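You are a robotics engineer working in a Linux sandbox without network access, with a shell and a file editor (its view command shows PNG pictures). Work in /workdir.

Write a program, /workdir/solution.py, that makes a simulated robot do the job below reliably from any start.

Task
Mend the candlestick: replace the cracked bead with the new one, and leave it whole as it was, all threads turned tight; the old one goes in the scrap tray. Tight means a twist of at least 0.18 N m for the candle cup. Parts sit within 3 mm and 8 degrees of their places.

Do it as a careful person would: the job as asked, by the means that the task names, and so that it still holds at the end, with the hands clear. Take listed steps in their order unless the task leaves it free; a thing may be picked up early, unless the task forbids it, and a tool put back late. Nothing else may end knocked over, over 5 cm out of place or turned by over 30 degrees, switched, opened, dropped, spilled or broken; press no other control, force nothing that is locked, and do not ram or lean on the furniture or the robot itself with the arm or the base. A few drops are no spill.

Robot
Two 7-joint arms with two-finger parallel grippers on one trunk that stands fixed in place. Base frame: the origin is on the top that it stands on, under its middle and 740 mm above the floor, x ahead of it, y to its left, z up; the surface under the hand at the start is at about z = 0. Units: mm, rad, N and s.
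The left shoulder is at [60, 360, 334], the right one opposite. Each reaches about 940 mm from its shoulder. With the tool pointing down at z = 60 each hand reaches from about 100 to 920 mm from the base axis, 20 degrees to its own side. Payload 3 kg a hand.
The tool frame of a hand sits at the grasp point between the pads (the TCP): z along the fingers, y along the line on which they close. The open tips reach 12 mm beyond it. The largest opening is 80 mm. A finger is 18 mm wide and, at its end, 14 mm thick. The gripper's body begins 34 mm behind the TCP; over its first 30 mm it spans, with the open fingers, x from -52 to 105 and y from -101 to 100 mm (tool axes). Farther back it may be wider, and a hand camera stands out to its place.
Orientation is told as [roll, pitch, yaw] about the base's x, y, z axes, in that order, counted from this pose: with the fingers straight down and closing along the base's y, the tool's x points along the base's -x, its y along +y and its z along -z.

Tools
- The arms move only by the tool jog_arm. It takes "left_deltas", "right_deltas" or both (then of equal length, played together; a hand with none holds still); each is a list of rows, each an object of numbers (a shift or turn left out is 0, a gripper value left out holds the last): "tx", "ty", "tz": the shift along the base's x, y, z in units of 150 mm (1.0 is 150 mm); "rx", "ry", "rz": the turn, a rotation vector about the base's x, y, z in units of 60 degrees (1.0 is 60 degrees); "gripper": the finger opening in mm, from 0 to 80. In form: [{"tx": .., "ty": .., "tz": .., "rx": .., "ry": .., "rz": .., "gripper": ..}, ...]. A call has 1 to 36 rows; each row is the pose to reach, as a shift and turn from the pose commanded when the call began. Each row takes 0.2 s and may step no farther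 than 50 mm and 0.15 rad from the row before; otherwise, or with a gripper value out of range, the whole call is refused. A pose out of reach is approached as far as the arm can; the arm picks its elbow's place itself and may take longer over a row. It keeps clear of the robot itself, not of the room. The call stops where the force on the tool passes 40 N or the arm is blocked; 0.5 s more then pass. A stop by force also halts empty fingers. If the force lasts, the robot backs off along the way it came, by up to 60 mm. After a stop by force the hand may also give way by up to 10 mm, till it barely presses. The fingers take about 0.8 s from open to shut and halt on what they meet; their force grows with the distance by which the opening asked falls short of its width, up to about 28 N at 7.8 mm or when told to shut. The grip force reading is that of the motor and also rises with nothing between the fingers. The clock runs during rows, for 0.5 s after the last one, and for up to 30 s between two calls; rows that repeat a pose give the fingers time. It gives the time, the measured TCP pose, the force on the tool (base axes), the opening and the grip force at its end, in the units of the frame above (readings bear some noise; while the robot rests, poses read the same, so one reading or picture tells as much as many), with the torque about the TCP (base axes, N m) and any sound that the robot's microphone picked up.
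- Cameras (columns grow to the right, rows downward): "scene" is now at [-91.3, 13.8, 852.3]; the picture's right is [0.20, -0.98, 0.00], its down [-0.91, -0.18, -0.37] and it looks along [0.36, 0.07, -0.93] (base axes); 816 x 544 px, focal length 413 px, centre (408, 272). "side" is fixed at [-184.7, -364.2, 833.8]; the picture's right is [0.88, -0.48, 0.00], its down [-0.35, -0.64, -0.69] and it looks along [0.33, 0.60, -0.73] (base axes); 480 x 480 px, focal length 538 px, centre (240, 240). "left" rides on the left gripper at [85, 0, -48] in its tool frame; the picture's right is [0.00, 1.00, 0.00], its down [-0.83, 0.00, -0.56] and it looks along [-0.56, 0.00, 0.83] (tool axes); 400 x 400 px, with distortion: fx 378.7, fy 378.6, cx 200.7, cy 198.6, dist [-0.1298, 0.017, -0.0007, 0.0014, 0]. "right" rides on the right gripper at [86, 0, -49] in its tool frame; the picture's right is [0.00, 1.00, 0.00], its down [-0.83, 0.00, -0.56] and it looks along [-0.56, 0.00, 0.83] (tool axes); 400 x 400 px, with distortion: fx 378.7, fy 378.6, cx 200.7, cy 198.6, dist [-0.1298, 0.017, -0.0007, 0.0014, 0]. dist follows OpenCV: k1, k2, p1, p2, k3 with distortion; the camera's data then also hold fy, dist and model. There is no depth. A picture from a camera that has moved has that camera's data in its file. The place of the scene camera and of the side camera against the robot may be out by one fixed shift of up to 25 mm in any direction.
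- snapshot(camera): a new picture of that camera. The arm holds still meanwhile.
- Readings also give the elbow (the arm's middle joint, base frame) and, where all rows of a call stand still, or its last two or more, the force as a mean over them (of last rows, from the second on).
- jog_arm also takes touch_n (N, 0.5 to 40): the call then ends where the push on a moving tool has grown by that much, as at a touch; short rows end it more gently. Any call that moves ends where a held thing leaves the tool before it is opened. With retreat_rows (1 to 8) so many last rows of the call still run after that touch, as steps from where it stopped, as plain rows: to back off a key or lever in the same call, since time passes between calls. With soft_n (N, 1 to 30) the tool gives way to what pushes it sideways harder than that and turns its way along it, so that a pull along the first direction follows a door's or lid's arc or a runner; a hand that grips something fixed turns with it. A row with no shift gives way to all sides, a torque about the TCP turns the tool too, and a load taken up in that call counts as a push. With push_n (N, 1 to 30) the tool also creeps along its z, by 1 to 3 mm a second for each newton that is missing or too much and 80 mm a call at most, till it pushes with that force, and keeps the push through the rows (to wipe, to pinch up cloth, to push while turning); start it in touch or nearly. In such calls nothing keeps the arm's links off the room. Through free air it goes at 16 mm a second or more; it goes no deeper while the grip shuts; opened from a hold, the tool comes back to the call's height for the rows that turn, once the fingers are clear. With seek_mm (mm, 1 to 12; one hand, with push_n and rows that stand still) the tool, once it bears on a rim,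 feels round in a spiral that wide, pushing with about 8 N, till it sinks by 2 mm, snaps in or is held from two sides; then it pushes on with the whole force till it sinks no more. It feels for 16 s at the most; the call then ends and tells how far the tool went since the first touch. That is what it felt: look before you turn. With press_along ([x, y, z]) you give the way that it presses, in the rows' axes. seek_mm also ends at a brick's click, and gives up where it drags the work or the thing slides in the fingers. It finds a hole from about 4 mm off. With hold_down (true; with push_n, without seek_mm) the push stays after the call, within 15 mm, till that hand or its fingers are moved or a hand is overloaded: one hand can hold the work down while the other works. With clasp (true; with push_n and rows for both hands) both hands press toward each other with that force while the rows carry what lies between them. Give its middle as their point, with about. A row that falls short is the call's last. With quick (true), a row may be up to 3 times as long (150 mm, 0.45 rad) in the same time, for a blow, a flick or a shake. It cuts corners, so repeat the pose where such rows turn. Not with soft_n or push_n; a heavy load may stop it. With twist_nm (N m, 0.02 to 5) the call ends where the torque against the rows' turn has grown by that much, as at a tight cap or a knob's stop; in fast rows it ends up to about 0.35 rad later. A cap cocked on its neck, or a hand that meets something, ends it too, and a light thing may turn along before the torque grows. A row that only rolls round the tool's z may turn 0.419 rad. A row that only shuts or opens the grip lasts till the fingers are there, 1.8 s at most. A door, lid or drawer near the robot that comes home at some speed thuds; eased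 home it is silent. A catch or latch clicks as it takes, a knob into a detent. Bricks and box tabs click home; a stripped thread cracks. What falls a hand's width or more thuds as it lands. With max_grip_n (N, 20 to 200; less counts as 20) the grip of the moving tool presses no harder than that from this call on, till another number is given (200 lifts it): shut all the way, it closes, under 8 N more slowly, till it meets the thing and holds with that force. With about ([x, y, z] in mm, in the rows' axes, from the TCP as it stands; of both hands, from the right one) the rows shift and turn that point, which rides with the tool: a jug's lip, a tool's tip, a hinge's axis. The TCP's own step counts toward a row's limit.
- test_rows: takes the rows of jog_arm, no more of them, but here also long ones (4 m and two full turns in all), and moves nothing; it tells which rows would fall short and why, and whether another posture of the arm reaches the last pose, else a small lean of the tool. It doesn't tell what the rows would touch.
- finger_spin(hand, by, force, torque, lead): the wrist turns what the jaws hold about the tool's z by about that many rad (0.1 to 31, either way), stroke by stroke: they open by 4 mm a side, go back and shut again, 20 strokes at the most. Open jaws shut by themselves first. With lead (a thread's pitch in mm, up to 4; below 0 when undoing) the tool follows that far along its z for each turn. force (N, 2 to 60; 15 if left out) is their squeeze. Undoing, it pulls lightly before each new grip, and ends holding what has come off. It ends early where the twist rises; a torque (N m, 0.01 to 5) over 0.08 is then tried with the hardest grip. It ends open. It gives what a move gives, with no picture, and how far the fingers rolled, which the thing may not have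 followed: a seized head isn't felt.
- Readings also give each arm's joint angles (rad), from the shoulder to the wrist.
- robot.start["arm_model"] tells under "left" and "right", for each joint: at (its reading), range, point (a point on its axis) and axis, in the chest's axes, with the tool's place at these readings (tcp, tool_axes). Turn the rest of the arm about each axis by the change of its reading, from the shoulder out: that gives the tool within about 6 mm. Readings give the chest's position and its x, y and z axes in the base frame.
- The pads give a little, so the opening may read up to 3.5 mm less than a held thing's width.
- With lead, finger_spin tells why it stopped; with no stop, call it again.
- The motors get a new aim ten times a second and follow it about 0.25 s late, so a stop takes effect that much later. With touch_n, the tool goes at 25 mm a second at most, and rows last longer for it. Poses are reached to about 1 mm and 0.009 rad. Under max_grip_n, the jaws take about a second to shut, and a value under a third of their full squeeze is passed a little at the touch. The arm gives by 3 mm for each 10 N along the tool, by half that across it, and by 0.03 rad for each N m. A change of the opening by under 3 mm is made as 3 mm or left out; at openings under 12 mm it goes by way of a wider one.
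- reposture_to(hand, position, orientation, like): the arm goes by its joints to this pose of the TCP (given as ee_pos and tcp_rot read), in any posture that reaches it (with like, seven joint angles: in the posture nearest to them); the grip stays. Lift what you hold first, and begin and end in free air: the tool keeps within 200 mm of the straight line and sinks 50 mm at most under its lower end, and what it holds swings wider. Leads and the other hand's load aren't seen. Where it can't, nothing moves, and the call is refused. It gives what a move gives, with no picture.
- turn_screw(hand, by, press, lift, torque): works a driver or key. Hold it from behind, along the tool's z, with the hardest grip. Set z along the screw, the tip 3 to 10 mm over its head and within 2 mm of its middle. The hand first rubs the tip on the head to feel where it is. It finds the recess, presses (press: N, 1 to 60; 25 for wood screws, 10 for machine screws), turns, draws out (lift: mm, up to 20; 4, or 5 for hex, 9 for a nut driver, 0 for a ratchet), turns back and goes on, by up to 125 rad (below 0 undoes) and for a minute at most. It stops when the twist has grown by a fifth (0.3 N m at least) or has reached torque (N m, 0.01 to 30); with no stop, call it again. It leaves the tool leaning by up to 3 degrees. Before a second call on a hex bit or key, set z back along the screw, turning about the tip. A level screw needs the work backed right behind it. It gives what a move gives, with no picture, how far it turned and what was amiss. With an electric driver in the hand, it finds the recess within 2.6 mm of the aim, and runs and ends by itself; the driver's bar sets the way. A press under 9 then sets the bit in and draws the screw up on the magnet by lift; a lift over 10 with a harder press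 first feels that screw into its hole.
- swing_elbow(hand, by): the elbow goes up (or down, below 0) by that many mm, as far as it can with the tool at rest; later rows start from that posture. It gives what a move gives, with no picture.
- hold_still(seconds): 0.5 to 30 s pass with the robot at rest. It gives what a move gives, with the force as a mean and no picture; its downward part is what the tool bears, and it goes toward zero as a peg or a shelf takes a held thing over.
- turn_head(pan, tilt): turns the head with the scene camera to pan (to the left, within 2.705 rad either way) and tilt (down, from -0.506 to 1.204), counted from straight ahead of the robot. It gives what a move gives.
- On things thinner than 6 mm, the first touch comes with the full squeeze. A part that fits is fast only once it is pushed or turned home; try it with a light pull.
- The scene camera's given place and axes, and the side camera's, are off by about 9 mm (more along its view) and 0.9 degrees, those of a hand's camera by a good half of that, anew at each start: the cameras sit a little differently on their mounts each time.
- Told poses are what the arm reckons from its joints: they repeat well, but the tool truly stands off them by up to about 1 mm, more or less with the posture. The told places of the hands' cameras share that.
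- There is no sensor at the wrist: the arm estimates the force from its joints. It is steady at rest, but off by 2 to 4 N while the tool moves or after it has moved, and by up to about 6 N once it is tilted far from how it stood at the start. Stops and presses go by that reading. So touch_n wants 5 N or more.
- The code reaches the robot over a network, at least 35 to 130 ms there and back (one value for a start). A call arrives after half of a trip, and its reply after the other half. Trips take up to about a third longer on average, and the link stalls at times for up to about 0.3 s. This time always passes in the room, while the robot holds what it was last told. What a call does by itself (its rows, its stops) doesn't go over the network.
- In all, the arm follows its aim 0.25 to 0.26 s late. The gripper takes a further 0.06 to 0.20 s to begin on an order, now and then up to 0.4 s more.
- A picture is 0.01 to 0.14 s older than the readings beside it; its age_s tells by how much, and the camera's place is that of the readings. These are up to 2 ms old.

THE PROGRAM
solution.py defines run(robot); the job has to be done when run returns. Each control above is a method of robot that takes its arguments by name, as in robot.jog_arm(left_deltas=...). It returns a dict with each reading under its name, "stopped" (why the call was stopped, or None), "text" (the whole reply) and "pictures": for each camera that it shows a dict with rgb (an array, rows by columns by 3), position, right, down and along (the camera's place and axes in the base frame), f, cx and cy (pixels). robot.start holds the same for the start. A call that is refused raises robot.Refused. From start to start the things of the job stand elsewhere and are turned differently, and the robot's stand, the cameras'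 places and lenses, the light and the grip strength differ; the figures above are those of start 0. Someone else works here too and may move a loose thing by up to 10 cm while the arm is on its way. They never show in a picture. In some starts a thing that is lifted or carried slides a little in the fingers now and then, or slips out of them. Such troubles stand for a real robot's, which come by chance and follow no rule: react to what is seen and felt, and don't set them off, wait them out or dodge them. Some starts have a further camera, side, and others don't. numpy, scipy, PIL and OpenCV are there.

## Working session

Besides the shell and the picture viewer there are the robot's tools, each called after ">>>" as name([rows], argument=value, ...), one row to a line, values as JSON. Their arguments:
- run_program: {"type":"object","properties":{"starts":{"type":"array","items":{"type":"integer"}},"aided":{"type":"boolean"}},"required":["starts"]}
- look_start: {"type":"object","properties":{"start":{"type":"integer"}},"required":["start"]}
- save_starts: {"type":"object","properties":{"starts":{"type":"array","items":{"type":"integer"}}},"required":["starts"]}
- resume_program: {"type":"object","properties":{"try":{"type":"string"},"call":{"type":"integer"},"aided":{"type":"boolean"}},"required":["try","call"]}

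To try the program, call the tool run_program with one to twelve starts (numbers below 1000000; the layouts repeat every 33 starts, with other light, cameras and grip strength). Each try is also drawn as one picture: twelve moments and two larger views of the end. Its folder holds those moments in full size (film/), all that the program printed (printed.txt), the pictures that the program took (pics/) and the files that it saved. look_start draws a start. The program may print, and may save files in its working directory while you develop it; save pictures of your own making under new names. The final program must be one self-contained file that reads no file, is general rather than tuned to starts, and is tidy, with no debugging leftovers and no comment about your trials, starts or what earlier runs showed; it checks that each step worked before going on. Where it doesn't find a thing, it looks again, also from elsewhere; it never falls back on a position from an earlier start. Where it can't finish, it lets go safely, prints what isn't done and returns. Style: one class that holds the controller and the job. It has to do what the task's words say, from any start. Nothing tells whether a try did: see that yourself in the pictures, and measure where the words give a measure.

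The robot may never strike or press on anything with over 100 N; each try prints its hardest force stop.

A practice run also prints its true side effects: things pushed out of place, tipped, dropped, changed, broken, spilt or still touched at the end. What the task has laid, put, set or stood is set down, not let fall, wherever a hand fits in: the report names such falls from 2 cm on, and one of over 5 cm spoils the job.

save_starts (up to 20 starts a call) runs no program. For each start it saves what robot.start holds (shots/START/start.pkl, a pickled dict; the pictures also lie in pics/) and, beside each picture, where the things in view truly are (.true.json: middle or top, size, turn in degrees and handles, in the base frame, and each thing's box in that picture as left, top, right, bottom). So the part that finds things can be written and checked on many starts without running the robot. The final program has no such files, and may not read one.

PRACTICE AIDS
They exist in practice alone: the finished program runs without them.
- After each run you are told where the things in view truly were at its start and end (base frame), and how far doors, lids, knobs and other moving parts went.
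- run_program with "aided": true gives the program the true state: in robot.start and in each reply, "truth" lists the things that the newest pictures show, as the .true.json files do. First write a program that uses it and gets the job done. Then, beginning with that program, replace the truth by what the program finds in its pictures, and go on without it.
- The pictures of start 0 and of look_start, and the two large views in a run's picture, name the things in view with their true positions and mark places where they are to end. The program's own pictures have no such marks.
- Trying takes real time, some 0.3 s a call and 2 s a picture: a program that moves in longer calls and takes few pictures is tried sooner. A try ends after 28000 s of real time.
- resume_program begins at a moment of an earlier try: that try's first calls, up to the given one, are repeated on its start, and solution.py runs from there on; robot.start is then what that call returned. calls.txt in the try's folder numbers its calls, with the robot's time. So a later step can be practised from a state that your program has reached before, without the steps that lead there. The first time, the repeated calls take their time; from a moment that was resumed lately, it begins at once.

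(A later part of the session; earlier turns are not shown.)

```bash
cd /workdir; cat src/c_see.py src/d_look.py
```

```text
    # ------------------------------------------------------------------ pictures

    @staticmethod
    def frame(axis):
        """The shortest turn that takes the vertical to axis."""
        pivot = np.cross(UP, axis) + [1e-9, 0, 0]
        angle = math.atan2(np.linalg.norm(pivot), axis[2])
        return Rotation.from_rotvec(pivot / np.linalg.norm(pivot) * angle).as_matrix()

    @staticmethod
    def ring(radius, height, count=16):
        angles = np.arange(count) * 2 * np.pi / count
        return np.stack([radius * np.cos(angles), radius * np.sin(angles), np.full(count, height)], 1)

    @staticmethod
    def grid(centre, radius, step):
        """A column of level points around centre."""
        ticks = np.arange(-radius, radius + step / 2, step)
        return centre + np.stack(np.meshgrid(ticks, ticks, [0]), -1).reshape(-1, 1, 3)

    def view(self, camera=None):
        """Take a picture and prepare it for the search of colours and edges."""
        camera = camera or self.hand
        view = dict(self.robot.snapshot(camera=camera)["pictures"][camera], camera=camera, likeness={})
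        view["axes"] = np.array([view["right"], view["down"], view["along"]], float).T
        view["rgb"] = np.asarray(view["rgb"], np.float32)
        soft = cv2.GaussianBlur(view["rgb"], (0, 0), 1.0) + 6
        view["light"] = soft.mean(2)
        chroma = np.log(soft[..., [0, 2]] / soft[..., 1:2])
        table = self.sample(chroma, self.project(view, self.grid(MIDDLE, 170, 8)))[:, 0]
        table = table[np.linalg.norm(table - TABLE_COLOUR, axis=1) < 0.12]
        if camera not in self.cast and len(table) > 150:
            self.cast[camera] = np.median(table, 0) - TABLE_COLOUR
        view["chroma"] = (chroma - self.cast.get(camera, 0)).astype(np.float32)
        view["blinds"] = []
        if camera in HANDS:
            (place, turn), gap = self.pose(), self.reading("opening") / 2
            finger = np.array([(x, gap + y, z) for x in (-11, 11) for y, z in ((0, 13), (16, 13), (0, -34), (30, -34))])
            view["blinds"] = [place + (finger * [1, side, 1]) @ turn.T for side in (-1, 1)]
        return view

    def likeness(self, view, name):
        """How much each pixel looks like the colour of a thing, from 0 to 1."""
        if name == "dark":
            return np.log(view["light"]) / -0.45
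        if name == "ground":
            return np.maximum(self.likeness(view, "table"), self.likeness(view, "tray"))
        if name not in view["likeness"]:
            a, b, spread = (np.array(value, np.float32) for value in COLOURS[name])
            along = ((view["chroma"] - a) @ (b - a) / ((b - a) @ (b - a))).clip(0, 1)
            off = view["chroma"] - a - along[..., None] * (b - a)
            view["likeness"][name] = np.exp(-(off ** 2).sum(2) / (2 * spread ** 2))
        return view["likeness"][name]

    def eye(self, view):
        """A camera's place and axes, with what has been learnt about its mount."""
        mount = self.mount[view["camera"]]
        return view["position"] + view["axes"] @ mount[:3], view["axes"] @ Rotation.from_rotvec(mount[3:]).as_matrix()

    def project(self, view, points):
        place, axes = self.eye(view)
        local = (points - place) @ axes
        x, y = (np.clip(local[..., k] / local[..., 2].clip(10, None), -1.3, 1.3) for k in (0, 1))
        k1, k2, p1, p2, k3 = view.get("dist", (0, 0, 0, 0, 0))
        r = x * x + y * y
        gain = 1 + r * (k1 + r * (k2 + r * k3))
        x, y = x * gain + 2 * p1 * x * y + p2 * (r + 2 * x * x), y * gain + p1 * (r + 2 * y * y) + 2 * p2 * x * y
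        return np.stack([view["f"] * x + view["cx"], view.get("fy", view["f"]) * y + view["cy"]], -1)

    def ahead(self, view, points):
        """Which points lie in front of the camera."""
        place, axes = self.eye(view)
        return (points - place) @ axes[:, 2] > 20

    @staticmethod
    def sample(image, pixels):
        """An image's values at a table of pixels; zero outside."""
        return cv2.remap(image, pixels.astype(np.float32), None, cv2.INTER_LINEAR)

    def stack_bodies(self, place, stack):
        """The candlestick with these parts on it, as (name, middle, axes) for each body."""
        bodies = [("foot", place, np.eye(3))] + [(name, place + PARTS[name]["seat"] * UP, np.eye(3)) for name in stack]
        return bodies + ([] if "cup" in stack else [("rod " + stack[-1], place, np.eye(3))])

    @staticmethod
    def pieces(name):
        if not name.startswith("rod"):
            return SHAPES[name]
        under = PARTS[name.split()[1]]
        return [[(3, under["seat"] + under["height"] / 2), (3, ROD_TOP - 0.8), (2.2, ROD_TOP)]]

    def outlines(self, view, bodies, others=()):
        """The visible outlines of bodies, which others may hide, and a mask of all that they cover.

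        Each outline is (index of the body, points in its frame, normals in the picture, colour inside).
        """
        eye = self.eye(view)[0]
        solids = [(np.linalg.norm(middle + axes[:, 2] * np.mean(piece, 0)[1] - eye), index, piece)
                  for index, (name, middle, axes) in enumerate([*bodies, *others]) if self.ahead(view, middle)
                  for piece in self.pieces(name)]
        solids += [(0, None, blind) for blind in view["blinds"]]
        covered = np.zeros(view["light"].shape, np.uint8)
        found = []

        def add(index, loop, colour, joint=-np.inf):
            pixels = self.project(view, middle + loop @ axes.T)
            length = np.r_[0, np.linalg.norm(np.roll(pixels, -1, 0) - pixels, axis=1).cumsum()]
            steps = np.linspace(0, length[-1], int(np.clip(length[-1] / 5, 16, 90)), endpoint=False)
            points, before, after = (np.stack([np.interp(steps + d, length[:-1], c, period=length[-1]) for c in loop.T], 1)
                                     for d in (0, -1.5, 1.5))
            at, before, after = (self.project(view, middle + p @ axes.T) for p in (points, before, after))
            normals = (after - before)[:, ::-1] * [1, -1]
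            normals *= np.sign(((at - at.mean(0)) * normals).sum()) / (np.linalg.norm(normals, axis=1)[:, None] + 1e-9)
            seen = ((at > 2) & (at < np.array(covered.shape[::-1]) - 3)).all(1)
            seen &= (self.sample(covered, at[None])[0] == 0) & (points[:, 2] > joint + 0.1)
            if seen.any():
                found.append((index, points[seen], normals[seen], colour))

        for _, index, piece in sorted(solids, key=first):
            if index is None:
                hull = cv2.convexHull(self.project(view, piece).astype(np.float32))[:, 0]
            else:
                name, middle, axes = [*bodies, *others][index]
                surface = np.concatenate([self.ring(radius, height, 64) for radius, height in piece])
                pixels = self.project(view, middle + surface @ axes.T).astype(np.float32)
                corners = cv2.convexHull(pixels, returnPoints=False)[:, 0]
                hull = pixels[corners]
                last, joint = piece == self.pieces(name)[-1], -np.inf if piece == self.pieces(name)[0] else piece[0][1]
                if index < len(bodies) and np.ptp(hull, axis=0).min() > 1:
                    add(index, surface[corners], name if name in COLOURS else "dark" if name == "foot" else None, joint)
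                    for radius, height, inside, steep in RINGS.get(name.split()[0], ()) * last:
                        sight = (eye - middle) @ axes - height * UP
                        if sight[2] * np.sign(height) > steep * np.linalg.norm(sight):
                            add(index, self.ring(radius, height, 64), inside)
            cv2.fillConvexPoly(covered, hull.round().astype(np.int32), 255)
            cv2.polylines(covered, [hull.round().astype(np.int32)], True, 255, 3)
        return found, covered

    def edges(self, view, pixels, normals, colour, reach):
        """The best edge within reach of each pixel along its normal: how far out, and whether it is clear."""
        steps = np.arange(-reach - 4, reach + 4.01, 0.5)
        rays = pixels[:, None] + steps[:, None] * normals[:, None]
        aside = normals[:, None, ::-1] * [1, -1]
        profile = np.mean([self.sample(view["rgb"], rays + aside * d) for d in (-1.2, 0, 1.2)], 0)
        profile = 255 * (profile / 255) ** 2
        slope = profile[:, 7:-5] - profile[:, 5:-7] + 0.6 * (profile[:, 8:-4] - profile[:, 4:-8])
        strength = np.linalg.norm(slope, axis=2)
        merit = strength / (2 * profile[:, 6:-6].mean(2) + 25) * np.exp(-0.3 * (steps[6:-6] / reach) ** 2)
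        if colour in ("dark", "bright"):
            merit *= (slope.sum(2) > 0) == (colour == "dark")
        elif colour:
            like = self.sample(self.likeness(view, colour), rays)
            merit *= (0.35 + like[:, :-12]) * (1.2 - like[:, 12:])
        inside = ((rays > 1) & (rays < np.array(view["light"].shape[::-1]) - 2)).all(2)
        merit *= inside[:, 4:-8] & inside[:, 8:-4]
        peaks = (strength[:, 1:-1] >= strength[:, :-2]) & (strength[:, 1:-1] > strength[:, 2:])
        rows, best = np.arange(len(pixels)), (merit[:, 1:-1] * peaks).argmax(1) + 1
        a, b, c = (strength[rows, best + d] for d in (-1, 0, 1))
        offset = steps[best + 6] + 0.25 * (c - a) / np.maximum(2 * b - a - c, 1e-6)
        return offset, peaks[rows, best - 1] & (merit[rows, best] > 0.05)

    def fit(self, views, build, spread, reaches=(7, 4, 2.5), others=()):
        """Fit the bodies that build(values) gives to the edges in views.

        spread tells how far each value may lie from zero. Gives the values, for each body the share
        of its outline that was found in its place, and a merit by which to compare fits.
        """
        values = np.zeros(len(spread))
        for reach in reaches:
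            bodies, marks = build(values), []
            for view in views:
                for index, points, normals, colour in self.outlines(view, bodies, others)[0]:
                    pixels = self.project(view, bodies[index][1] + points @ bodies[index][2].T)
                    offset, clear = self.edges(view, pixels, normals, colour, reach)
                    marks.append((view, index, points, normals, (pixels * normals).sum(1) + offset, clear))

            def misses(values):
                bodies = build(values)
                return [(self.project(view, bodies[index][1] + points @ bodies[index][2].T) * normals).sum(1) - edge
                        for view, index, points, normals, edge, _ in marks]

            def errors(values):
                off = np.concatenate([[]] + [miss[mark[-1]] for miss, mark in zip(misses(values), marks)])
                scale = reach / 4
                return np.r_[np.sign(off) * scale * np.sqrt(np.log1p((off / scale) ** 2)), values / spread]

            values = least_squares(errors, values, x_scale=spread, max_nfev=15).x
        sought, found = np.zeros((2, len(build(values))))
        for miss, mark in zip(misses(values), marks):
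            sought[mark[1]] += len(miss)
            found[mark[1]] += (mark[-1] & (abs(miss) < 1.4)).sum()
        return values, found / sought.clip(8), (found - 0.4 * sought).sum()

    def bodies(self, but=None):
        """The candlestick, the loose parts and the held one as they are known, except but."""
        found = [(name, centre, self.frame(axis)) for name, (centre, axis) in self.loose.items() if name != but]
        if self.stick is not None and but != "stick":
            found += self.stack_bodies(self.stick, self.stack)
        if self.held and but != self.held[0]:
            (name, centre, axis), (place, turn) = self.held, self.pose()
            found.append((name, place + turn @ centre, self.frame(turn @ axis)))
        return found

    def probes(self, name):
        """Sets of a colour, points about a thing's place that show it, and points that don't."""
        ring = self.ring
        if name == "stick":
            top = PARTS[self.stack[-1]]
            return [("dark", ring(45, 17), ring(60, 0)), ("table", ring(62, 0), ring(10, 51)),
                    (self.stack[-1], ring(0.75 * top["radius"], top["seat"] + 0.3 * top["height"]), ring(40, top["seat"]))]
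        if name == "tray":
            edge = ring(2, 0, 24) + [0, 0, 1]
            edge[:, :2] /= abs(edge[:, :2]).max(1, keepdims=True)
            inner, outer = (edge * [TRAY[0] + d, TRAY[1] + d, 18] for d in (-6, 8))
            return [("tray", inner, outer), ("table", outer, inner)]
        if name == "leaflet":
            length, depth, height = LEAFLET
            edge = [(u, 0) for u in np.linspace(-1, 1, 12)] + [(u, v) for u in (-1, 1) for v in (0.1, 0.2, 0.3, 0.4)]
            inner = np.array([(u * (length - 9), depth * (v - 0.96), height * (v + 0.04)) for u, v in edge])
            outer = np.array([(u * (length + 12), depth * (v - 1) - (0 if v else 12), height * v) for u, v in edge])
            return [("paper", inner, outer), ("table", outer, inner)]
        radius = PARTS[name]["radius"]
        inner, outer = np.r_[ring(0.72 * radius, 0, 12), ring(0.45 * radius, 0, 6)], ring(34, 0)
        return [(name, inner, outer), ("ground", outer, inner)]

    def locate(self, view, name, centre, radius):
        """Search a picture for a thing within radius of centre: its rough place, yaw and score."""
        free = (self.outlines(view, [], self.bodies(name))[1] == 0).astype(np.float32)
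        if name in PARTS and self.leaflet is not None:
            tent = np.array([(u, v, 1 - abs(v)) for u in np.linspace(-1, 1, 15) for v in np.linspace(-1, 1, 15)]) * LEAFLET
            tent = tent @ self.spin(2, self.leaflet[2]).T + [*self.leaflet[:2], 0]
            pixels = self.project(view, tent[self.ahead(view, tent)])
            if len(pixels):
                cv2.fillConvexPoly(free, cv2.convexHull(pixels.round().astype(np.int32)), 0)
        probes = [(np.dstack([self.likeness(view, colour) * free, free]), *sides) for colour, *sides in self.probes(name)]
        yaws = {"tray": np.arange(12) * np.pi / 12, "leaflet": np.arange(-8, 9) * 0.08 - np.pi / 2}.get(name, np.zeros(1))
        step = {"tray": 9, "leaflet": 12}.get(name, max(3, radius / 80))
        for fine in (False, True):
            places, scores = self.grid(centre, radius, step), []
            for yaw in yaws:
                score = np.ones(len(places))
                for thing, blank in self.blanks:
                    score *= (thing != name) | (np.linalg.norm(places[:, 0, :2] - blank[:2], axis=1) > 25)
                for image, *sides in probes:
                    inner, outer = (self.sample(image, self.project(view, places + side @ self.spin(2, yaw).T)).mean(1)
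                                    for side in sides)
                    contrast = inner[:, 0] / (inner[:, 1] + 1e-6) - outer[:, 0] / (outer[:, 1] + 1e-6)
                    score = score * contrast.clip(0, 1.2) * (2.5 * np.minimum(inner[:, 1], outer[:, 1]) - 0.5).clip(0, 1)
                scores.append(score ** (1 / len(probes)))
            scores = np.array(scores)
            row, best = np.unravel_index(scores.argmax(), scores.shape)
            if fine:
                weight = (scores - 0.95 * scores.max()).clip(0) + 1e-12
                return weight.sum(0) @ places[:, 0] / weight.sum(), weight.sum(1) @ yaws / weight.sum(), scores.max()
            centre, radius, step = places[best, 0], 2 * step, step / 4
            yaws = yaws[row] + (np.arange(-4, 5) * (yaws[1] - yaws[0]) / 4 if len(yaws) > 1 else np.zeros(1))

    # ------------------------------------------------------------------ finding things

    def watch(self, target, distance, lean, extra=0.0):
        """Take a picture of target with the hand's camera, from the side that is easiest."""
        turns = self.aim(YAWS, lean)
        places = target - turns @ (LENS + distance * SIGHT)
        ways = self.ways(places[:, None], turns[:, None], extra=extra)
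        row = self.enter(way for way in ways if self.free_room(way[2], self.obstacles()) > 15)
        return self.view(), YAWS[row]

    def notice(self, view, name, centre=MIDDLE, radius=420):
        """Note where a picture shows a thing; tells whether it does."""
        height = PARTS[name]["height"] / 2 if name in PARTS else 0
        place, yaw, score = self.locate(view, name, np.array([*centre[:2], height]), radius)
        if score < 0.5:
            return False
        if name in PARTS:
            self.loose[name] = place, UP
        else:
            setattr(self, name, place if name == "stick" else (*place[:2], yaw))
        return True

    def survey(self):
        """Get both arms out of the way and look over the table from the head."""
        for self.hand in HANDS:
            self.stand_by()
        self.now = self.robot.turn_head(pan=0.0, tilt=1.2)
        self.overview = self.view("scene")
        self.notice(self.overview, "leaflet", *LEAFLET_SITE)
        self.lost = [name for name in ("stick", "tray", "new") if not self.notice(self.overview, name)]
        self.surveyed = self.stick
        if self.stick is not None:
            self.take_over(min(HANDS, key=self.handicap))

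    def handicap(self, hand):
        """What it costs an arm to work at the candlestick."""
        self.hand = hand
        turns = self.aim(YAWS, PARTS["cracked"]["lean"])
        paths = self.paths(np.tile(self.stick + PARTS["cracked"]["seat"] * UP, (len(YAWS), 1)), turns, 100)
        ways = self.strokes(np.pi)[0], self.ways(paths, turns[:, None], "cracked", 60)
        return sum(way[0][0] if way else 50 for way in ways) + self.stick[1] * SHOULDER[hand][1] / 40000

    def take_over(self, hand):
        """Go on with this hand, the other standing by."""
        self.swap = False
        self.hand = HANDS[1 - HANDS.index(hand)]
        self.stand_by()
        self.hand = hand

    def lookouts(self):
        """Pictures in which to search, from more and more places."""
        yield self.view()
        self.stand_by()
        yield self.view("scene")
        for x, y in ((90, 0), (250, -180), (250, 180), (60, 190), (60, -190), (330, 0), (300, 400), (300, -400)):
            try:
                yield self.watch(np.array([x, y, 0.0]), 380, 0.7)[0]
            except LookupError:
                continue

    def search(self, name):
        """Find a thing that isn't where it was thought to be."""
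        if name in PARTS and self.on_rod(name):
            self.stack.append(name)
        elif not any(self.notice(view, name) for view in self.lookouts()):
            self.blanks = []
            self.troubles += 5
            raise RuntimeError(f"can't find {NAMES[name]}")
        self.lost.remove(name)

    def miss(self, name, place):
        """Give a thing up for lost, as it isn't at place."""
        self.loose.pop(name, None)
        self.lost.insert(0, name)
        self.blanks.append((name, place))
        raise RuntimeError(f"{NAMES[name]} isn't where it was")

    def on_rod(self, name):
        """Whether a part has dropped onto the rod."""
        if self.stick is None or PARTS[name]["seat"] != PARTS[FOUND[len(self.stack)]]["seat"]:
            return False
        view = self.watch(self.stick + 110 * UP, 220, 0.0)[0]
        return self.fit_stick([view], self.stack + [name], (14, 7, 4, 2.5))[1][len(self.stack) + 1] > 0.55

    def fit_stick(self, views, stack, reaches, mount=False):
        """Fit the candlestick, its parts with their play on the rod, and if asked the camera's mount."""
        guess = self.mount[self.hand]

        def build(values):
            if mount:
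                self.mount[self.hand] = guess + values[-6:]
            bodies = self.stack_bodies(self.stick + [*values[:2], 0], stack)
            for k, name in enumerate(stack):
                play = [*values[3 + 2 * k:5 + 2 * k], values[2] * (name == "cup")]
                bodies[k + 1] = name, bodies[k + 1][1] + play, np.eye(3)
            return bodies

        spread = [10, 10, 3] + [0.4, 0.4] * len(stack) + [5, 5, 7, 0.006, 0.006, 0.006] * mount
        values, support, _ = self.fit(views, build, np.array(spread), reaches, self.bodies("stick"))
        return build(values), support

    def sight_stick(self, view):
        """Measure the candlestick; gives the middle of its top part."""
        for again in (False, True):
            if again and not self.notice(view, "stick", self.stick, 130):
                break
            bodies, support = self.fit_stick([view], self.stack, (14, 7, 4, 2.5))
            if support[len(self.stack)] > 0.45 and np.sort(support)[-2] > 0.45:
                self.stick = bodies[0][1]
                return bodies[len(self.stack)][1]
        return self.miss("stick", self.stick)

    def calibrate(self):
        """Learn how the hand's camera sits from several views of the candlestick, and right the survey."""
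        views, yaws = [], []
        for height, distance, lean in ((120, 235, 0.0), (135, 200, 0.0), (150, 180, 0.6), (160, 150, 0.0)):
            alike = sum(np.maximum(np.cos(YAWS - yaw) + 0.4, 0) for yaw in yaws) if lean == 0 else 0
            try:
                view, yaw = self.watch(self.stick + height * UP, distance, lean, 3 * alike)
            except LookupError:
                continue
            if not views and not self.notice(view, "stick", self.stick, 130):
                self.miss("stick", self.stick)
            views.append(view)
            yaws += [yaw] * (lean == 0)
        if len(views) < 3:
            raise LookupError(f"the {self.hand} arm has too few views of the candlestick")
        for _ in range(3):
            bodies, support = self.fit_stick(views, self.stack, (24, 14, 8, 4, 2.5), mount=True)
            self.stick = bodies[0][1]
        if min(np.median(support), support[len(self.stack)]) < 0.6:
            self.mount[self.hand] = np.zeros(6)
            raise RuntimeError("the views of the candlestick don't agree")
        if not self.calibrated and self.surveyed is not None and np.linalg.norm(self.stick - self.surveyed) < 55:
            self.mount["scene"][:3] = (self.stick - self.surveyed) @ self.overview["axes"]
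            self.notice(self.overview, "leaflet", *LEAFLET_SITE)
            for name in {"tray", "new"} - set(self.lost):
                self.notice(self.overview, name)
        self.calibrated.add(self.hand)

    def resting(self, name, place, axis):
        """The middle of a part that lies at place with its axis so, on the table or in the tray."""
        level = max(radius * math.hypot(*axis[:2]) - height * axis[2] for piece in SHAPES[name] for radius, height in piece)
        return np.array([*place[:2], level + TRAY[3] * self.in_tray(place)])

    def in_tray(self, place, margin=0):
        if self.tray is None:
            return False
        local = (place[:2] - self.tray[:2]) @ self.spin(2, self.tray[2])[:2, :2]
        return bool((abs(local) < np.array(TRAY[:2]) - margin).all())

    def sight_loose(self, view, name):
        """Measure where a loose part lies and how; gives its middle and its axis."""
        if not self.notice(view, name, self.loose[name][0], 130):
            self.miss(name, self.loose[name][0])
        place, others = self.loose[name][0], self.bodies(name)
        blob = self.likeness(view, name) * (self.outlines(view, [], others)[1] == 0) > 0.5
        for _ in range(3):
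            places = self.grid(place, 27, 1.5)
            place = np.average(places[:, 0], 0, self.sample(blob.astype(np.float32), self.project(view, places))[:, 0] + 1e-3)

        def attempt(shift, start, tilt):
            def build(values):
                axis = self.frame(start) @ Rotation.from_rotvec([*values[3:], 0]).apply(UP)
                return [(name, self.resting(name, place + shift, axis) + values[:3], self.frame(axis))]

            values, support, merit = self.fit([view], build, np.array([8, 8, 0.5, tilt, tilt]), (16, 9, 5, 2.5), others)
            _, centre, axes = build(values)[0]
            ray = centre - self.eye(view)[0]
            return merit, support[0], centre - values[2] * ray / ray[2], axes[:, 2]

        best = max((attempt(shift, UP, 1e-4) for shift in (0 * UP, *self.ring(5, 0, 5))), key=first)
        if best[1] < 0.8:
            starts = [self.spin(2, yaw) @ self.spin(1, tilt) @ UP for yaw in YAWS[::2] for tilt in (0.5, 0.95, 1.5)]
            tilted = max((attempt(0, start, 0.3) for start in starts), key=first)
            best = tilted if tilted[0] > best[0] + 5 and tilted[3][2] < 0.98 else best
        if best[1] < 0.45:
            self.miss(name, place)
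        self.loose[name] = best[2:]
        return best[2:]

    def sight_held(self, view):
        """Measure how the held part sits between the fingers; tells whether it could be made out."""
        (name, centre, axis), (place, turn) = self.held, self.pose()

        def attempt(sag, tilt):
            def posed(values):
                return centre + values[:3] - sag * UP @ turn, Rotation.from_rotvec([*values[3:], 0]).apply(axis)

            def build(values):
                middle, along = posed(values)
                return [(name, place + turn @ middle, self.frame(turn @ along))]

            values, support, merit = self.fit([view], build, np.array([0.8, 1, 0.8, tilt / 10, tilt]), (12, 6, 3, 2.5))
            return merit, support[0], *posed(values)

        best = attempt(0, 1e-4)
        for tilt, margin in ((1e-4, 3), (0.15, 8)):
            other = max((attempt(sag, tilt) for sag in (-3, 0, 3, 6, 10)), key=first)
            if other[0] > best[0] + margin and (tilt < 0.1 or other[3] @ axis < math.cos(0.07)):
                best = other
        if best[1] > 0.5:
            self.held = name, *best[2:]
        return best[1] > 0.5
```

```bash
cd /workdir; cat src/e_job.py
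```

```text
    # ------------------------------------------------------------------ handling the parts

    @staticmethod
    def paths(places, turns, rise=0):
        """For each pose, the tool's path in along its own axis and then straight up by rise."""
        back = turns[:, :, 2] * BACK_OFF
        ups = [places + height * UP for height in np.linspace(0, rise, 4)[1:] if rise]
        return np.stack([places - back, places - back / 2, places, *ups], 1)

    @staticmethod
    def finger_drop(name, turns):
        """How far the lowest corner of the fingers lies under the TCP when they stand around a part."""
        return 9 * abs(turns[..., 2, 0]) + (PARTS[name]["width"] / 2 + 22) * abs(turns[..., 2, 1]) - 12 * turns[..., 2, 2]

    def grasp(self, name, centre, turns):
        """Where the TCP goes to take a part, high enough for the fingers to clear the table."""
        places = centre - turns @ PARTS[name]["hold"]
        places[..., 2] = np.maximum(places[..., 2], TRAY[3] * self.in_tray(centre) + self.finger_drop(name, turns) + 2.5)
        return places

    def holding(self):
        return self.reading("opening") > 10

    def snug(self):
        """Whether the fingers stand as far apart as the held part is wide."""
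        return -5 < self.reading("opening") - PARTS[self.held[0]]["width"] < 1.5

    def seize(self, name, centre, axis, turn):
        """Go in from the look-out pose and shut the fingers on a part."""
        place = self.grasp(name, centre, turn)
        self.grip(PARTS[name]["width"] + 16)
        self.slide(place - (BACK_OFF - 8) * turn[:, 2], turn)
        if self.reach(place, turn, 6, touch_n=10):
            self.grip(0)
            here, axes = self.pose()
            self.held = name, (centre - here) @ axes * [1, 0, 1], axis @ axes
            if self.snug():
                return
        self.let_go(name)
        raise RuntimeError(f"the fingers missed {NAMES[name]}")

    def let_go(self, name):
        """Open the fingers and draw them back along their own line."""
        self.grip(PARTS[name]["width"] + 14)
        self.held = None
        place, turn = self.pose()
        self.slide(place - BACK_OFF * turn[:, 2], step=15)

    def take_bead(self, name):
        """Lift the top bead off the rod."""
        part = PARTS[name]
        planned, turns = self.stick + part["seat"] * UP, self.aim(YAWS, part["lean"])
        rise = ROD_TOP + 12 + part["height"] / 2 - part["seat"]
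        paths = self.paths(self.grasp(name, planned, turns), turns, rise)
        turn = turns[self.enter(self.ways(paths, turns[:, None], name, part["width"] + 16))]
        centre = self.sight_stick(self.view())
        if np.linalg.norm(centre - planned) > 6:
            return
        self.seize(name, centre, UP, turn)
        self.stack.pop()
        self.check(not self.slide(self.pose()[0] + rise * UP, turn, 7), f"{NAMES[name]} didn't come off cleanly")

    def grasps(self, name, yaws, tips):
        """Tool axes, tipped sideways by tips, with which to take a loose part, and the ways to them."""
        part, (centre, axis) = PARTS[name], self.loose[name]
        leant = self.spin(0, np.array(tips)[:, None]) @ self.aim(0, LEANS)
        turns = (self.spin(2, yaws + math.atan2(axis[1], axis[0]))[:, None, None] @ leant).reshape(-1, 3, 3)
        places, along = self.grasp(name, centre, turns), axis @ turns
        agreement = along @ (UP @ self.aim(0, part["lean"]))
        askew = np.arccos((agreement if name == "cup" else abs(agreement)).clip(-1, 1))
        askew += (askew > part["askew"] - 0.03) * 0.8
        on_pads = (abs(np.einsum("ni,nij->nj", centre - places, turns)) < PADS).all(1)
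        keep = on_pads & (abs(along[:, 1]) < 0.15 + max(tips))
        turns, paths = turns[keep], self.paths(places[keep], turns[keep])
        return turns, self.ways(paths, turns[:, None], name, part["width"] + 16, 12 * askew[keep])

    def pick(self, name):
        """Take up a loose part, as nearly as can be in the way that the rod needs."""
        part, (planned, axis) = PARTS[name], self.loose[name]
        turns, ways = self.grasps(name, YAWS, [0.0])
        if not ways:
            turns, ways = self.grasps(name, np.r_[YAWS, YAWS + YAWS[1] / 2], [-0.22, -0.11, 0.0, 0.11, 0.22])
        if not ways and np.linalg.norm(self.sight_loose(self.watch(planned, 220, 0.7)[0], name)[0] - planned) > 2:
            return
        turn = turns[self.enter(ways)]
        centre, seen = self.sight_loose(self.view(), name)
        if np.linalg.norm(centre - planned) > 6 or abs(seen @ axis) < 0.97:
            return
        if name != "cup" and seen @ turn @ (UP @ self.aim(0, part["lean"])) < 0:
            seen = -seen
        self.seize(name, centre, seen, turn)
        del self.loose[name]
        if not self.fit_for_rod():
            self.shunned.append(centre * [1, 1, 0])
        self.check(not self.slide(self.pose()[0] - BACK_OFF * turn[:, 2], step=12), f"{NAMES[name]} didn't come up cleanly")

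    def uprights(self, yaws, tilts=(0.0,)):
        """Tool axes that hold the part upright or tilted so, and the tilt of each."""
        axis = self.held[2]
        level = self.aim(0, math.atan2(axis[0], -axis[2]))
        level = self.frame(level @ axis).T @ level
        turns = self.spin(2, np.asarray(yaws)[:, None]) @ self.spin(1, np.array(tilts)) @ level
        return turns.reshape(-1, 3, 3), np.tile(tilts, len(yaws))

    def landing(self, spot, turn):
        """Where the TCP stands when the held part rests at spot."""
        name, centre, axis = self.held
        place = self.resting(name, spot, turn @ axis) - turn @ centre
        place[2] = max(place[2], TRAY[3] * self.in_tray(spot) + self.finger_drop(name, turn) + 2)
        return place

    def carry(self, spots, costs):
        """Bring the held part over the best of some spots; gives that spot and the tool's axes."""
        for tilts in ((0.0,), (-0.25, 0.25, -0.5, 0.5), (-0.75, 0.75, -1.0, 1.0, -1.4, 1.4)):
            turns, tilts = self.uprights(YAWS[::2] if len(spots) > 3 else YAWS, tilts)
            places = np.array([self.landing(spot, turn) for spot in spots for turn in turns])
            extra, turns = np.add.outer(costs, 8 * abs(tilts)).ravel(), np.tile(turns, (len(spots), 1, 1))
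            ways = self.ways(self.paths(places, turns), turns[:, None], None, PARTS[self.held[0]]["width"] + 14, extra)
            if ways:
                break
        row = self.enter(ways)
        return spots[row * len(spots) // len(turns)], turns[row]

    def set_down(self, spot, turn):
        """Lower the held part till it rests at spot, let go of it and see how it lies."""
        name = self.held[0]
        place = self.landing(spot, turn)
        if not self.slide(place - 9 * turn[:, 2] + 2 * UP, turn, 12, touch_n=14):
            self.slide(np.array([*place[:2], place[2] + 3]), turn, 5, touch_n=10)
            self.slide(place - 0.7 * UP, turn, 1.5, touch_n=6)
        self.check(self.holding(), f"{NAMES[name]} has left the fingers")
        if self.pose()[0][2] > place[2] + 12:
            self.slide(place - BACK_OFF * turn[:, 2], turn)
            raise RuntimeError(f"something is in the way of {NAMES[name]}")
        self.let_go(name)
        self.loose[name] = self.resting(name, spot, UP), UP
        self.sight_loose(self.view(), name)

    def bare(self, view, spots, radius):
        """Whether a picture shows nothing but the table's top around each spot."""
        patch = np.concatenate([self.ring(radius * share, 0) for share in (0.3, 0.65, 1)])
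        return (self.sample(self.likeness(view, "table"), self.project(view, spots[:, None] + patch)) > 0.15).mean(1) > 0.93

    def on_table(self, spots):
        """Whether spots lie amid the things that stand on the table, and so can't be beyond its edge."""
        feet = [np.array([(x, y, 0) for x in (0, 130) for y in (-360, 360)]), self.stick + self.ring(60, 0)]
        if self.tray is not None:
            feet.append([*self.tray[:2], 0] + self.ring(TRAY[1], 0))
        if self.leaflet is not None:
            feet.append([*self.leaflet[:2], 0] + np.outer((-1, 1), self.spin(2, self.leaflet[2])[:, 0] * LEAFLET[0]))
        hull = cv2.convexHull(np.concatenate(feet)[:, :2].astype(np.float32))
        return np.array([cv2.pointPolygonTest(hull, (float(x), float(y)), False) >= 0 for x, y, _ in spots])

    def park(self):
        """Stand the held part on a free spot of the table."""
        spots = self.grid(MIDDLE + [40, 0, 0], 330, 30)[:, 0]
        spots = spots[self.on_table(spots) & self.bare(self.overview, spots, 50)]
        room = self.gaps(np.c_[spots + 20 * UP, np.zeros(len(spots))], self.obstacles())
        for centre in self.shunned:
            room = np.minimum(room, np.linalg.norm(spots - centre, axis=1))
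        if "new" in self.loose:
            room = np.minimum(room, np.linalg.norm(spots - self.loose["new"][0], axis=1) - 50)
        free = (room > 45) & np.array([not self.in_tray(spot) for spot in spots])
        costs = np.linalg.norm(spots - self.stick, axis=1) / 70 + 150 / room.clip(1, 90)
        best = []
        for i in np.argsort(costs):
            if free[i] and len(best) < 16 and (np.linalg.norm(spots[best] - spots[i], axis=1) > 40).all():
                best.append(i)
        self.check(best, "no spot of the table is free")
        spot, turn = self.carry(spots[best], costs[best])
        view = self.view()
        self.shunned.append(spot)
        if self.bare(view, spot[None], 26)[0]:
            self.sight_held(view)
            self.set_down(spot, turn)
            self.shunned.pop()
        else:
            for name in ["tray", *self.loose]:
                self.notice(view, name, spot, 100)

    def scrap(self):
        """Lay the cracked bead in the tray."""
        planned = np.array([*self.tray[:2], 0])
        shifts = np.array([[0.0, 0, 0], [22, 0, 0], [-22, 0, 0]]) @ self.spin(2, self.tray[2]).T
        spot, turn = self.carry(planned + shifts, np.array([0, 1.5, 1.5]))
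        view = self.view()
        if not self.notice(view, "tray", planned, 130):
            self.miss("tray", planned)
        if np.linalg.norm(self.tray[:2] - planned[:2]) > 5:
            return
        self.sight_held(view)
        self.set_down(spot + [*self.tray[:2], 0] - planned, turn)

    def fit_for_rod(self):
        """Whether the held part sits so between the fingers that it can go on the rod."""
        name, _, axis = self.held
        return self.snug() and axis @ (UP @ self.aim(0, PARTS[name]["lean"])) > math.cos(PARTS[name]["askew"])

    def over_rod(self, turn, gap):
        """Where the TCP stands when the held part's lower opening is gap over the rod's tip."""
        name, centre, axis = self.held
        return self.stick + (ROD_TOP + gap) * UP - turn @ (centre - axis * PARTS[name]["height"] / 2)

    def thread(self):
        """Bring the held part over the rod and lower it to its seat."""
        name, part, planned = self.held[0], PARTS[self.held[0]], self.stick
        depth = ROD_TOP + part["height"] / 2 - part["seat"] - THREAD * (name == "cup")
        turns = self.uprights(YAWS)[0]
        hover = self.over_rod(turns, 10)
        aside = hover - 32 * turns[:, :, 0] * [1, 1, 0] / np.linalg.norm(turns[:, :2, 0], axis=1)[:, None]
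        paths = np.concatenate([aside[:, None], self.paths(self.over_rod(turns, -depth), turns, depth + 10)[:, ::-1]], 1)
        self.enter(self.ways(paths, turns[:, None], self.stack[-1], part["width"] + 14))
        view = self.view()
        made_out = self.sight_held(view)
        self.sight_stick(view)
        if not (made_out and self.fit_for_rod()) or self.misses % 5 == 4:
            self.misses += 1
            return self.park()
        if np.linalg.norm(self.stick - planned) > 6:
            return None
        turn = self.pose()[1]
        turn = self.frame(turn @ self.held[2]).T @ turn
        across = turn[:, 1] if self.misses % 10 > 4 else np.cross(turn[:, 1], UP)
        tip = self.over_rod(turn, 0) + (0, 0, 0.9, -0.9, 0)[self.misses % 5] * across
        self.check(not self.slide(tip + 10 * UP, turn) and self.reach(tip + 3 * UP, turn), "can't get over the rod")
        self.slide(tip - min(depth + 1.5, 9) * UP, turn, 1.5, touch_n=12)
        if tip[2] - self.pose()[0][2] < min(depth - 3, 5) and not (name == "cup" and self.lifts_stick()):
            self.misses += 1
            self.slide(tip + 10 * UP, turn, 6)
            raise RuntimeError(f"{NAMES[name]} didn't find the rod")
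        for _ in range(3):
            if self.pose()[0][2] > tip[2] - depth + 1.5:
                self.slide(tip - depth * UP, turn, 5, touch_n=10)
        self.check(self.snug(), f"{NAMES[name]} has slipped in the fingers")
        self.misses = 0
        self.stack.append(name)
        self.let_go(name)
        self.sight_stick(self.view())
        return None

    # ------------------------------------------------------------------ the cup's thread

    def strokes(self, angle):
        """The ways to turn the cup by angle, or by as much of it as the arm can, and that much."""
        place = self.stick + (PARTS["cup"]["seat"] + PARTS["cup"]["hold"][2]) * UP
        for span in angle * np.array([1, 2 / 3, 1 / 3]):
            angles = np.r_[0, 0, np.linspace(0, span, math.ceil(abs(span) / 0.4) + 1)]
            heights = np.r_[BACK_OFF, BACK_OFF / 2, angles[2:] * 0]
            paths = np.tile(place + heights[:, None] * UP, (len(YAWS), 1, 1))
            ways = self.ways(paths, self.aim(YAWS[:, None] + angles, 0.0), "cup", 50, 3 * abs(angle - span))
            if ways:
                break
        return ways, span

    def stroke(self, angle, step):
        """Take the cup and turn it by angle, or as far as the arm can, pressing the foot to the table.

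        Gives the cup's height before the stroke, or None where the candlestick had been moved.
        """
        planned, (ways, span) = self.stick, self.strokes(angle)
        turn = self.aim(YAWS[self.enter(ways)], 0.0)
        centre = self.sight_stick(self.view())
        if np.linalg.norm(self.stick - planned) > 6:
            return None
        self.seize("cup", centre, UP, turn)
        self.held = None
        if self.roll(span, step, 4, push_n=float(np.clip(0.42 * self.reading("grip_force"), 10, 14))):
            self.let_go("cup")
            raise RuntimeError("the stroke on the cup was stopped")
        self.wound -= span
        return centre[2]

    def unscrew(self):
        """Turn the cup back by a stroke, and lift it off once its thread should have run out."""
        height = self.stroke(np.pi, 0.3) if self.seat else self.stroke(0.9, 0.08)
        if height is None:
            return
        self.seat = self.seat or height
        if self.wound > -1:
            self.let_go("cup")
            return
        self.held = "cup", np.array(PARTS["cup"]["hold"], float), UP @ self.pose()[1]
        if self.lifts_stick():
            self.let_go("cup")
            self.wound = np.pi
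            raise RuntimeError("the cup is still on its thread")
        self.stack.pop()
        self.wound = 0.0
        self.slide(self.pose()[0] + 18 * UP, step=8)

    def lifts_stick(self):
        """Lift the cup a little and see whether the candlestick comes along; if so, set it down again."""
        start, turn = self.pose()
        self.reach(start + 12 * UP, turn, 3)
        view, standing = self.view(), self.stick
        merits = []
        for self.stick in (standing + 10 * UP, standing):
            merits.append(self.fit_stick([view], self.stack[:4], (7, 4, 2.5))[1][:-1].sum())
        if merits[0] > merits[1]:
            self.slide(start, turn, 2, touch_n=10)
        return merits[0] > merits[1]

    def tighten(self):
        """Screw the cup on by a stroke, short and slow near its seat, and measure the twist."""
        left = THREAD * 2 * np.pi - self.wound
        height = self.stroke(-min(left, np.pi), 0.3) if left > 0.5 else self.stroke(-0.45, 0.06)
        if height is None:
            return
        loaded = self.reading("moment")[2]
        self.grip(PARTS["cup"]["width"] + 14)
        twist = loaded - self.reading("moment")[2]
        self.let_go("cup")
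        if left <= 0.5 and height > self.seat + 1.5 and twist < TIGHT:
            self.wound -= np.pi
        elif left <= 0.5 and twist > TIGHT:
            self.twists.append(twist)
        if len(self.twists) > 1 and sum(self.twists) > 2.75 * TIGHT:
            self.twists.pop(0)
            self.check(self.sight_stick(self.view())[2] < self.seat + 1.5, "the cup isn't down on its seat")
            self.tight = True

    # ------------------------------------------------------------------ the job

    def next_step(self):
        """Do what the state of the work calls for."""
        if self.held and not self.holding():
            self.lost.insert(0, self.held[0])
            self.let_go(self.held[0])
        if "cracked" in self.loose:
            self.scrapped = self.in_tray(self.loose["cracked"][0], 15)
        due = MENDED[len(self.stack)] if self.scrapped and len(self.stack) < len(MENDED) else None
        if self.overview is None:
            self.survey()
        elif self.swap and self.held:
            self.park()
        elif self.swap:
            self.take_over(HANDS[1 - HANDS.index(self.hand)])
        elif "stick" in self.lost:
            self.search("stick")
        elif self.hand not in self.calibrated:
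            self.calibrate()
        elif self.lost:
            self.search(self.lost[0])
        elif self.held and self.held[0] == "cracked":
            self.scrap()
        elif self.held and self.held[0] == due and self.fit_for_rod():
            self.thread()
        elif self.held:
            self.park()
        elif "cracked" in self.stack and self.stack[-1] == "cup":
            self.unscrew()
        elif "cracked" in self.stack:
            self.take_bead(self.stack[-1])
        elif not self.scrapped:
            self.pick("cracked")
        elif due:
            self.pick(due)
        else:
            self.tighten()

    def attempt(self, step):
        """Run a step, and learn from its trouble if it has any."""
        self.entered = []
        try:
            step()
        except (RuntimeError, LookupError, self.robot.Refused) as trouble:
            print(f"Trouble: {trouble}.")
            self.troubles += 1
            for joints in self.entered:
                self.shun(joints)
            self.swap = self.swap or isinstance(trouble, LookupError)

    def lay_aside(self):
        """Lower the held part straight down till it touches something, and let go of it."""
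        place, turn = self.pose()
        self.slide(self.landing(place * [1, 1, 0], turn) * UP + place * [1, 1, 0], turn, touch_n=8)
        self.let_go(self.held[0])

    def run(self):
        for _ in range(MOST_STEPS):
            if not self.tight and self.troubles < MOST_TROUBLES:
                self.attempt(self.next_step)
        for step in (self.park, self.park, self.lay_aside):
            if self.held and self.holding():
                self.attempt(step)
        self.held = None
        self.attempt(self.stand_by)
        undone = [f"{NAMES[name]} isn't on the rod" for name in MENDED if name not in self.stack]
        undone += ["the cracked bead isn't in the tray"] * (not self.scrapped) + ["the cup isn't tight"] * (not self.tight)
        print(f"Not done: {'; '.join(undone)}." if undone else "The candlestick is mended.")


def run(robot):
    Mender(robot).run()
```

```bash
cd /workdir; cat src/*.py > solution.py; python3 -c "import solution; print('ok')"; cat dev/log.py; cat dev/sh.sh; cat exp/p9.py; python3 -c "print([(s, s%33) for s in range(100,112)])"
```

```text
ok


import pickle, time, traceback
VERBOSE = False
TRUE = {"new": "bead", "cracked": "cracked bead", "flat": "flat bead", "small": "small bead", "cup": "candle cup", "large": "large bead", "stick": "candlestick foot", "tray": "scrap tray"}
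class Spy:
    def __init__(s, robot):
        s.r = robot; s.start = robot.start; s.Refused = robot.Refused; s.truth = {}; s.n = 0; s.pics = 0; s.recs = []; s.ms = []; s.errs = []; s.m = None; s.clock = 0; s.note(robot.start)
    def note(s, rep):
        s.clock = rep.get("clock", s.clock)
        for t in rep.get("truth", ()): s.truth[t["name"]] = t
        s.fresh = {t["name"] for t in rep.get("truth", ())}
    def __getattr__(s, name):
        def call(**k):
            s.n += 1
            try: rep = getattr(s.r, name)(**k)
            except s.Refused as e:
                print(f"      [{s.n}] {name} REFUSED {e}"); raise
            s.note(rep); h = s.m.hand; s.ms.append(rep.get(h + '_moment', [0, 0, 0])[2])
            if name == "snapshot":
                s.pics += 1; m = s.m
                p = dict(rep["pictures"][k["camera"]])
                s.recs.append(dict(n=s.n, cam=k["camera"], pic=p, now={a: b for a, b in m.now.items() if a not in ("pictures", "arm_model")}, truth=dict(s.truth), hand=h, held=m.held, stack=list(m.stack), stick=m.stick, loose=dict(m.loose), tray=m.tray, mount={a: b.copy() for a, b in m.mount.items()}, cast=dict(m.cast)))
                print(f"      [{s.n}] picture {s.pics} {k['camera']}")
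            elif VERBOSE or rep.get("stopped") or "sound" in rep.get("text", "") or "push_n" in k or "touch_n" in k or name == "hold_still":
                extra = {a: b for a, b in k.items() if not a.endswith("deltas") and a not in ("like", "position", "orientation")}
                snd = [l for l in rep.get("text", "").split("\n") if "sound" in l]
                print(f"      [{s.n}] {name} {extra} p{rep[h + '_ee_pos']} yaw {rep[h + '_tcp_rot'][2]:.2f} F{rep[h + '_contact_force']} M{rep[h + '_moment']} op {rep[h + '_opening']} {rep[h + '_joint angles'] if VERBOSE or 'push_n' in k or rep.get('stopped') else ''} {str(rep.get('stopped'))[:110]} {snd or ''}" + (" foot " + s.show("stick") + " cup " + s.show("cup") if "push_n" in k else ""))
            return rep
        return call
    def show(s, name):
        t = s.truth.get(TRUE[name])
        return "?" if not t else f"{[int(v) for v in t.get('centre') or t.get('top')]} y{t['yaw']:.0f} t{t.get('tilt')}" + ("" if TRUE[name] in s.fresh else " (old)")
def brief(v):
    if isinstance(v, (tuple, list)): return "(" + ", ".join(brief(x) for x in v) + ")"
    if isinstance(v, np.ndarray): return str(np.round(v, 2).tolist()) if v.size < 12 else "array"
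    if isinstance(v, dict): return "view"
    return f"{v:.2f}" if isinstance(v, float) else str(v)
def wrap(name, top):
    f = getattr(Mender, name)
    def g(m, *a, **k):
        s = m.robot
        if top: print(f"[{s.n}] t={s.clock:.0f} cpu={time.process_time():.0f} {name} {brief(a)} {m.hand}")
        if name == "hop": was = m.joints()
        r = f(m, *a, **k)
        if name == "slide" and not r: s.errs.append(m.pose()[0] - a[0])
        if name == "hop" and (not r or abs(m.chain(m.joints())[0] - m.chain(a[0])[0]).max() > 12): print(f"      hop {r} from {brief(was)} to {brief(a[0])} got {brief(m.joints()) if r else ''} room {m.free_room(a[0], m.obstacles()):.0f} {m.arm_room(a[0], m.obstacles()):.0f}")
        if name == "fit": print(f"      fit {np.round(r[0], 2).tolist()} support {np.round(r[1], 2).tolist()}") if len(r[0]) > 5 else None
        elif name == "locate": print(f"      locate {a[1]} {brief(r)} true {s.show(a[1]) if a[1] in TRUE else ''}")
        elif name == "sight_stick": print(f"   stick {brief(m.stick)} top {brief(r)} true {s.show('stick')} {s.show(m.stack[-1])}")
        elif name == "sight_loose": print(f"   loose {a[1]} {brief(r)} true {s.show(a[1])}")
        elif name == "sight_held":
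            p, R = m.pose(); print(f"   held {r} {brief(m.held)} world {brief(p + R @ m.held[1])} tilt {math.degrees(math.acos(min(1, (R @ m.held[2])[2]))):.1f} true {s.show(m.held[0])}")
        elif name == "seize": print(f"   seized {brief(m.held)} op {m.reading('opening')} grip {m.reading('grip_force')} true {s.show(a[0])} foot {s.show('stick')}")
        elif name == "enter": print(f"   entered row {r} q {brief(m.joints())} p {brief(m.pose()[0])} t={s.clock:.0f}")
        elif name == "calibrate": print("   mount", np.round(m.mount[m.hand], 4).tolist(), "stick", brief(m.stick), "true", s.show("stick"), "tray", brief(m.tray), s.show("tray"), "new", brief(m.loose.get("new")), s.show("new"))
        elif name == "reach" and not r: print(f"   reach {r} {brief(m.pose()[0] - a[0])}")
        elif name == "tighten": print(f"   wound {m.wound:.2f} twists {brief(m.twists)} M {s.ms[-3:]} rel {(s.truth['candle cup']['yaw'] - s.truth['candlestick foot']['yaw']) % 360 if s.truth else ''}")
        elif name == "handicap": print("   handicap", a[0], brief(r))
        elif name == "route" and len(r) != 1: print("      route", len(r))
        return r
    setattr(Mender, name, g)
for _n in ("survey", "search", "calibrate", "scrap", "thread", "park", "unscrew", "take_bead", "pick", "tighten", "lifts_stick", "stand_by"): wrap(_n, True)
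for _n in ("fit", "locate", "sight_stick", "sight_loose", "sight_held", "seize", "enter", "handicap", "route", "reach", "hop", "slide"): wrap(_n, False)
def run(robot):
    import contextlib, collections
    with open("log.txt", "w") as f, contextlib.redirect_stdout(f): run_logged(robot)
    lines = open("log.txt").read().split("\n")
    for k, n in collections.Counter(l for l in lines if l.startswith(("Trouble", "Not done", "The candle", "Traceback"))).items(): print(n, k[:90])
def run_logged(robot):
    spy = Spy(robot); m = spy.m = Mender(spy)
    try:
        if "prepare" in globals(): prepare(m)
        m.run()
    except Exception: traceback.print_exc(file=__import__("sys").stdout)
    finally:
        print("slide errors", np.percentile(abs(np.array(spy.errs + [np.zeros(3)])), [68, 95], axis=0).round(2).tolist())
        print("END t", spy.clock, "calls", spy.n, "pics", spy.pics, {k: spy.show(k) for k in TRUE}); pickle.dump(spy.recs, open("data.pkl", "wb"))
#!/bin/bash
sed 's/stopped in row \([0-9]*\) ([a-z]* hand): the torque grew by the amount asked; the commanded pose is now the measured one/TW\1/; s/stopped in row \([0-9]*\) ([a-z]* hand): the force on the tool changed by as much as was asked[^[]*/TOUCH\1/; s/jog_arm //; s/^ *//; s/, /,/g' runs/$1/log.txt | grep -v "^route 2" | cut -c1-${2:-220}

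def prepare(m):
    rng = np.random.default_rng(int(abs(m.now["right_ee_pos"][0] * 10)))
    events = [(n, ph) for n, ph in (("cup", 0), ("small", 0), ("flat", 0), ("cracked", 0), ("new", 1), ("flat", 1), ("small", 1), ("cup", 1))]
    todo = {events[i] for i in rng.choice(len(events), 2, replace=False, p=np.array([2, 1, 1, 1, 1, 1, 1, 2]) / 10)}
    print("Traceback plan", sorted(todo)); real = m.hop
    def hop(joints):
        ok = real(joints)
        if m.held and m.holding() and (m.held[0], int(m.scrapped)) in todo and rng.uniform() < 0.6:
            todo.discard((m.held[0], int(m.scrapped)))
            print("DROP", m.held[0], m.pose()[0]); m.grip(m.reading("opening") + 6); m.grip(0)
            raise RuntimeError("injected drop")
        return ok
    m.hop = hop
[(100, 1), (101, 2), (102, 3), (103, 4), (104, 5), (105, 6), (106, 7), (107, 8), (108, 9), (109, 10), (110, 11), (111, 12)]
```

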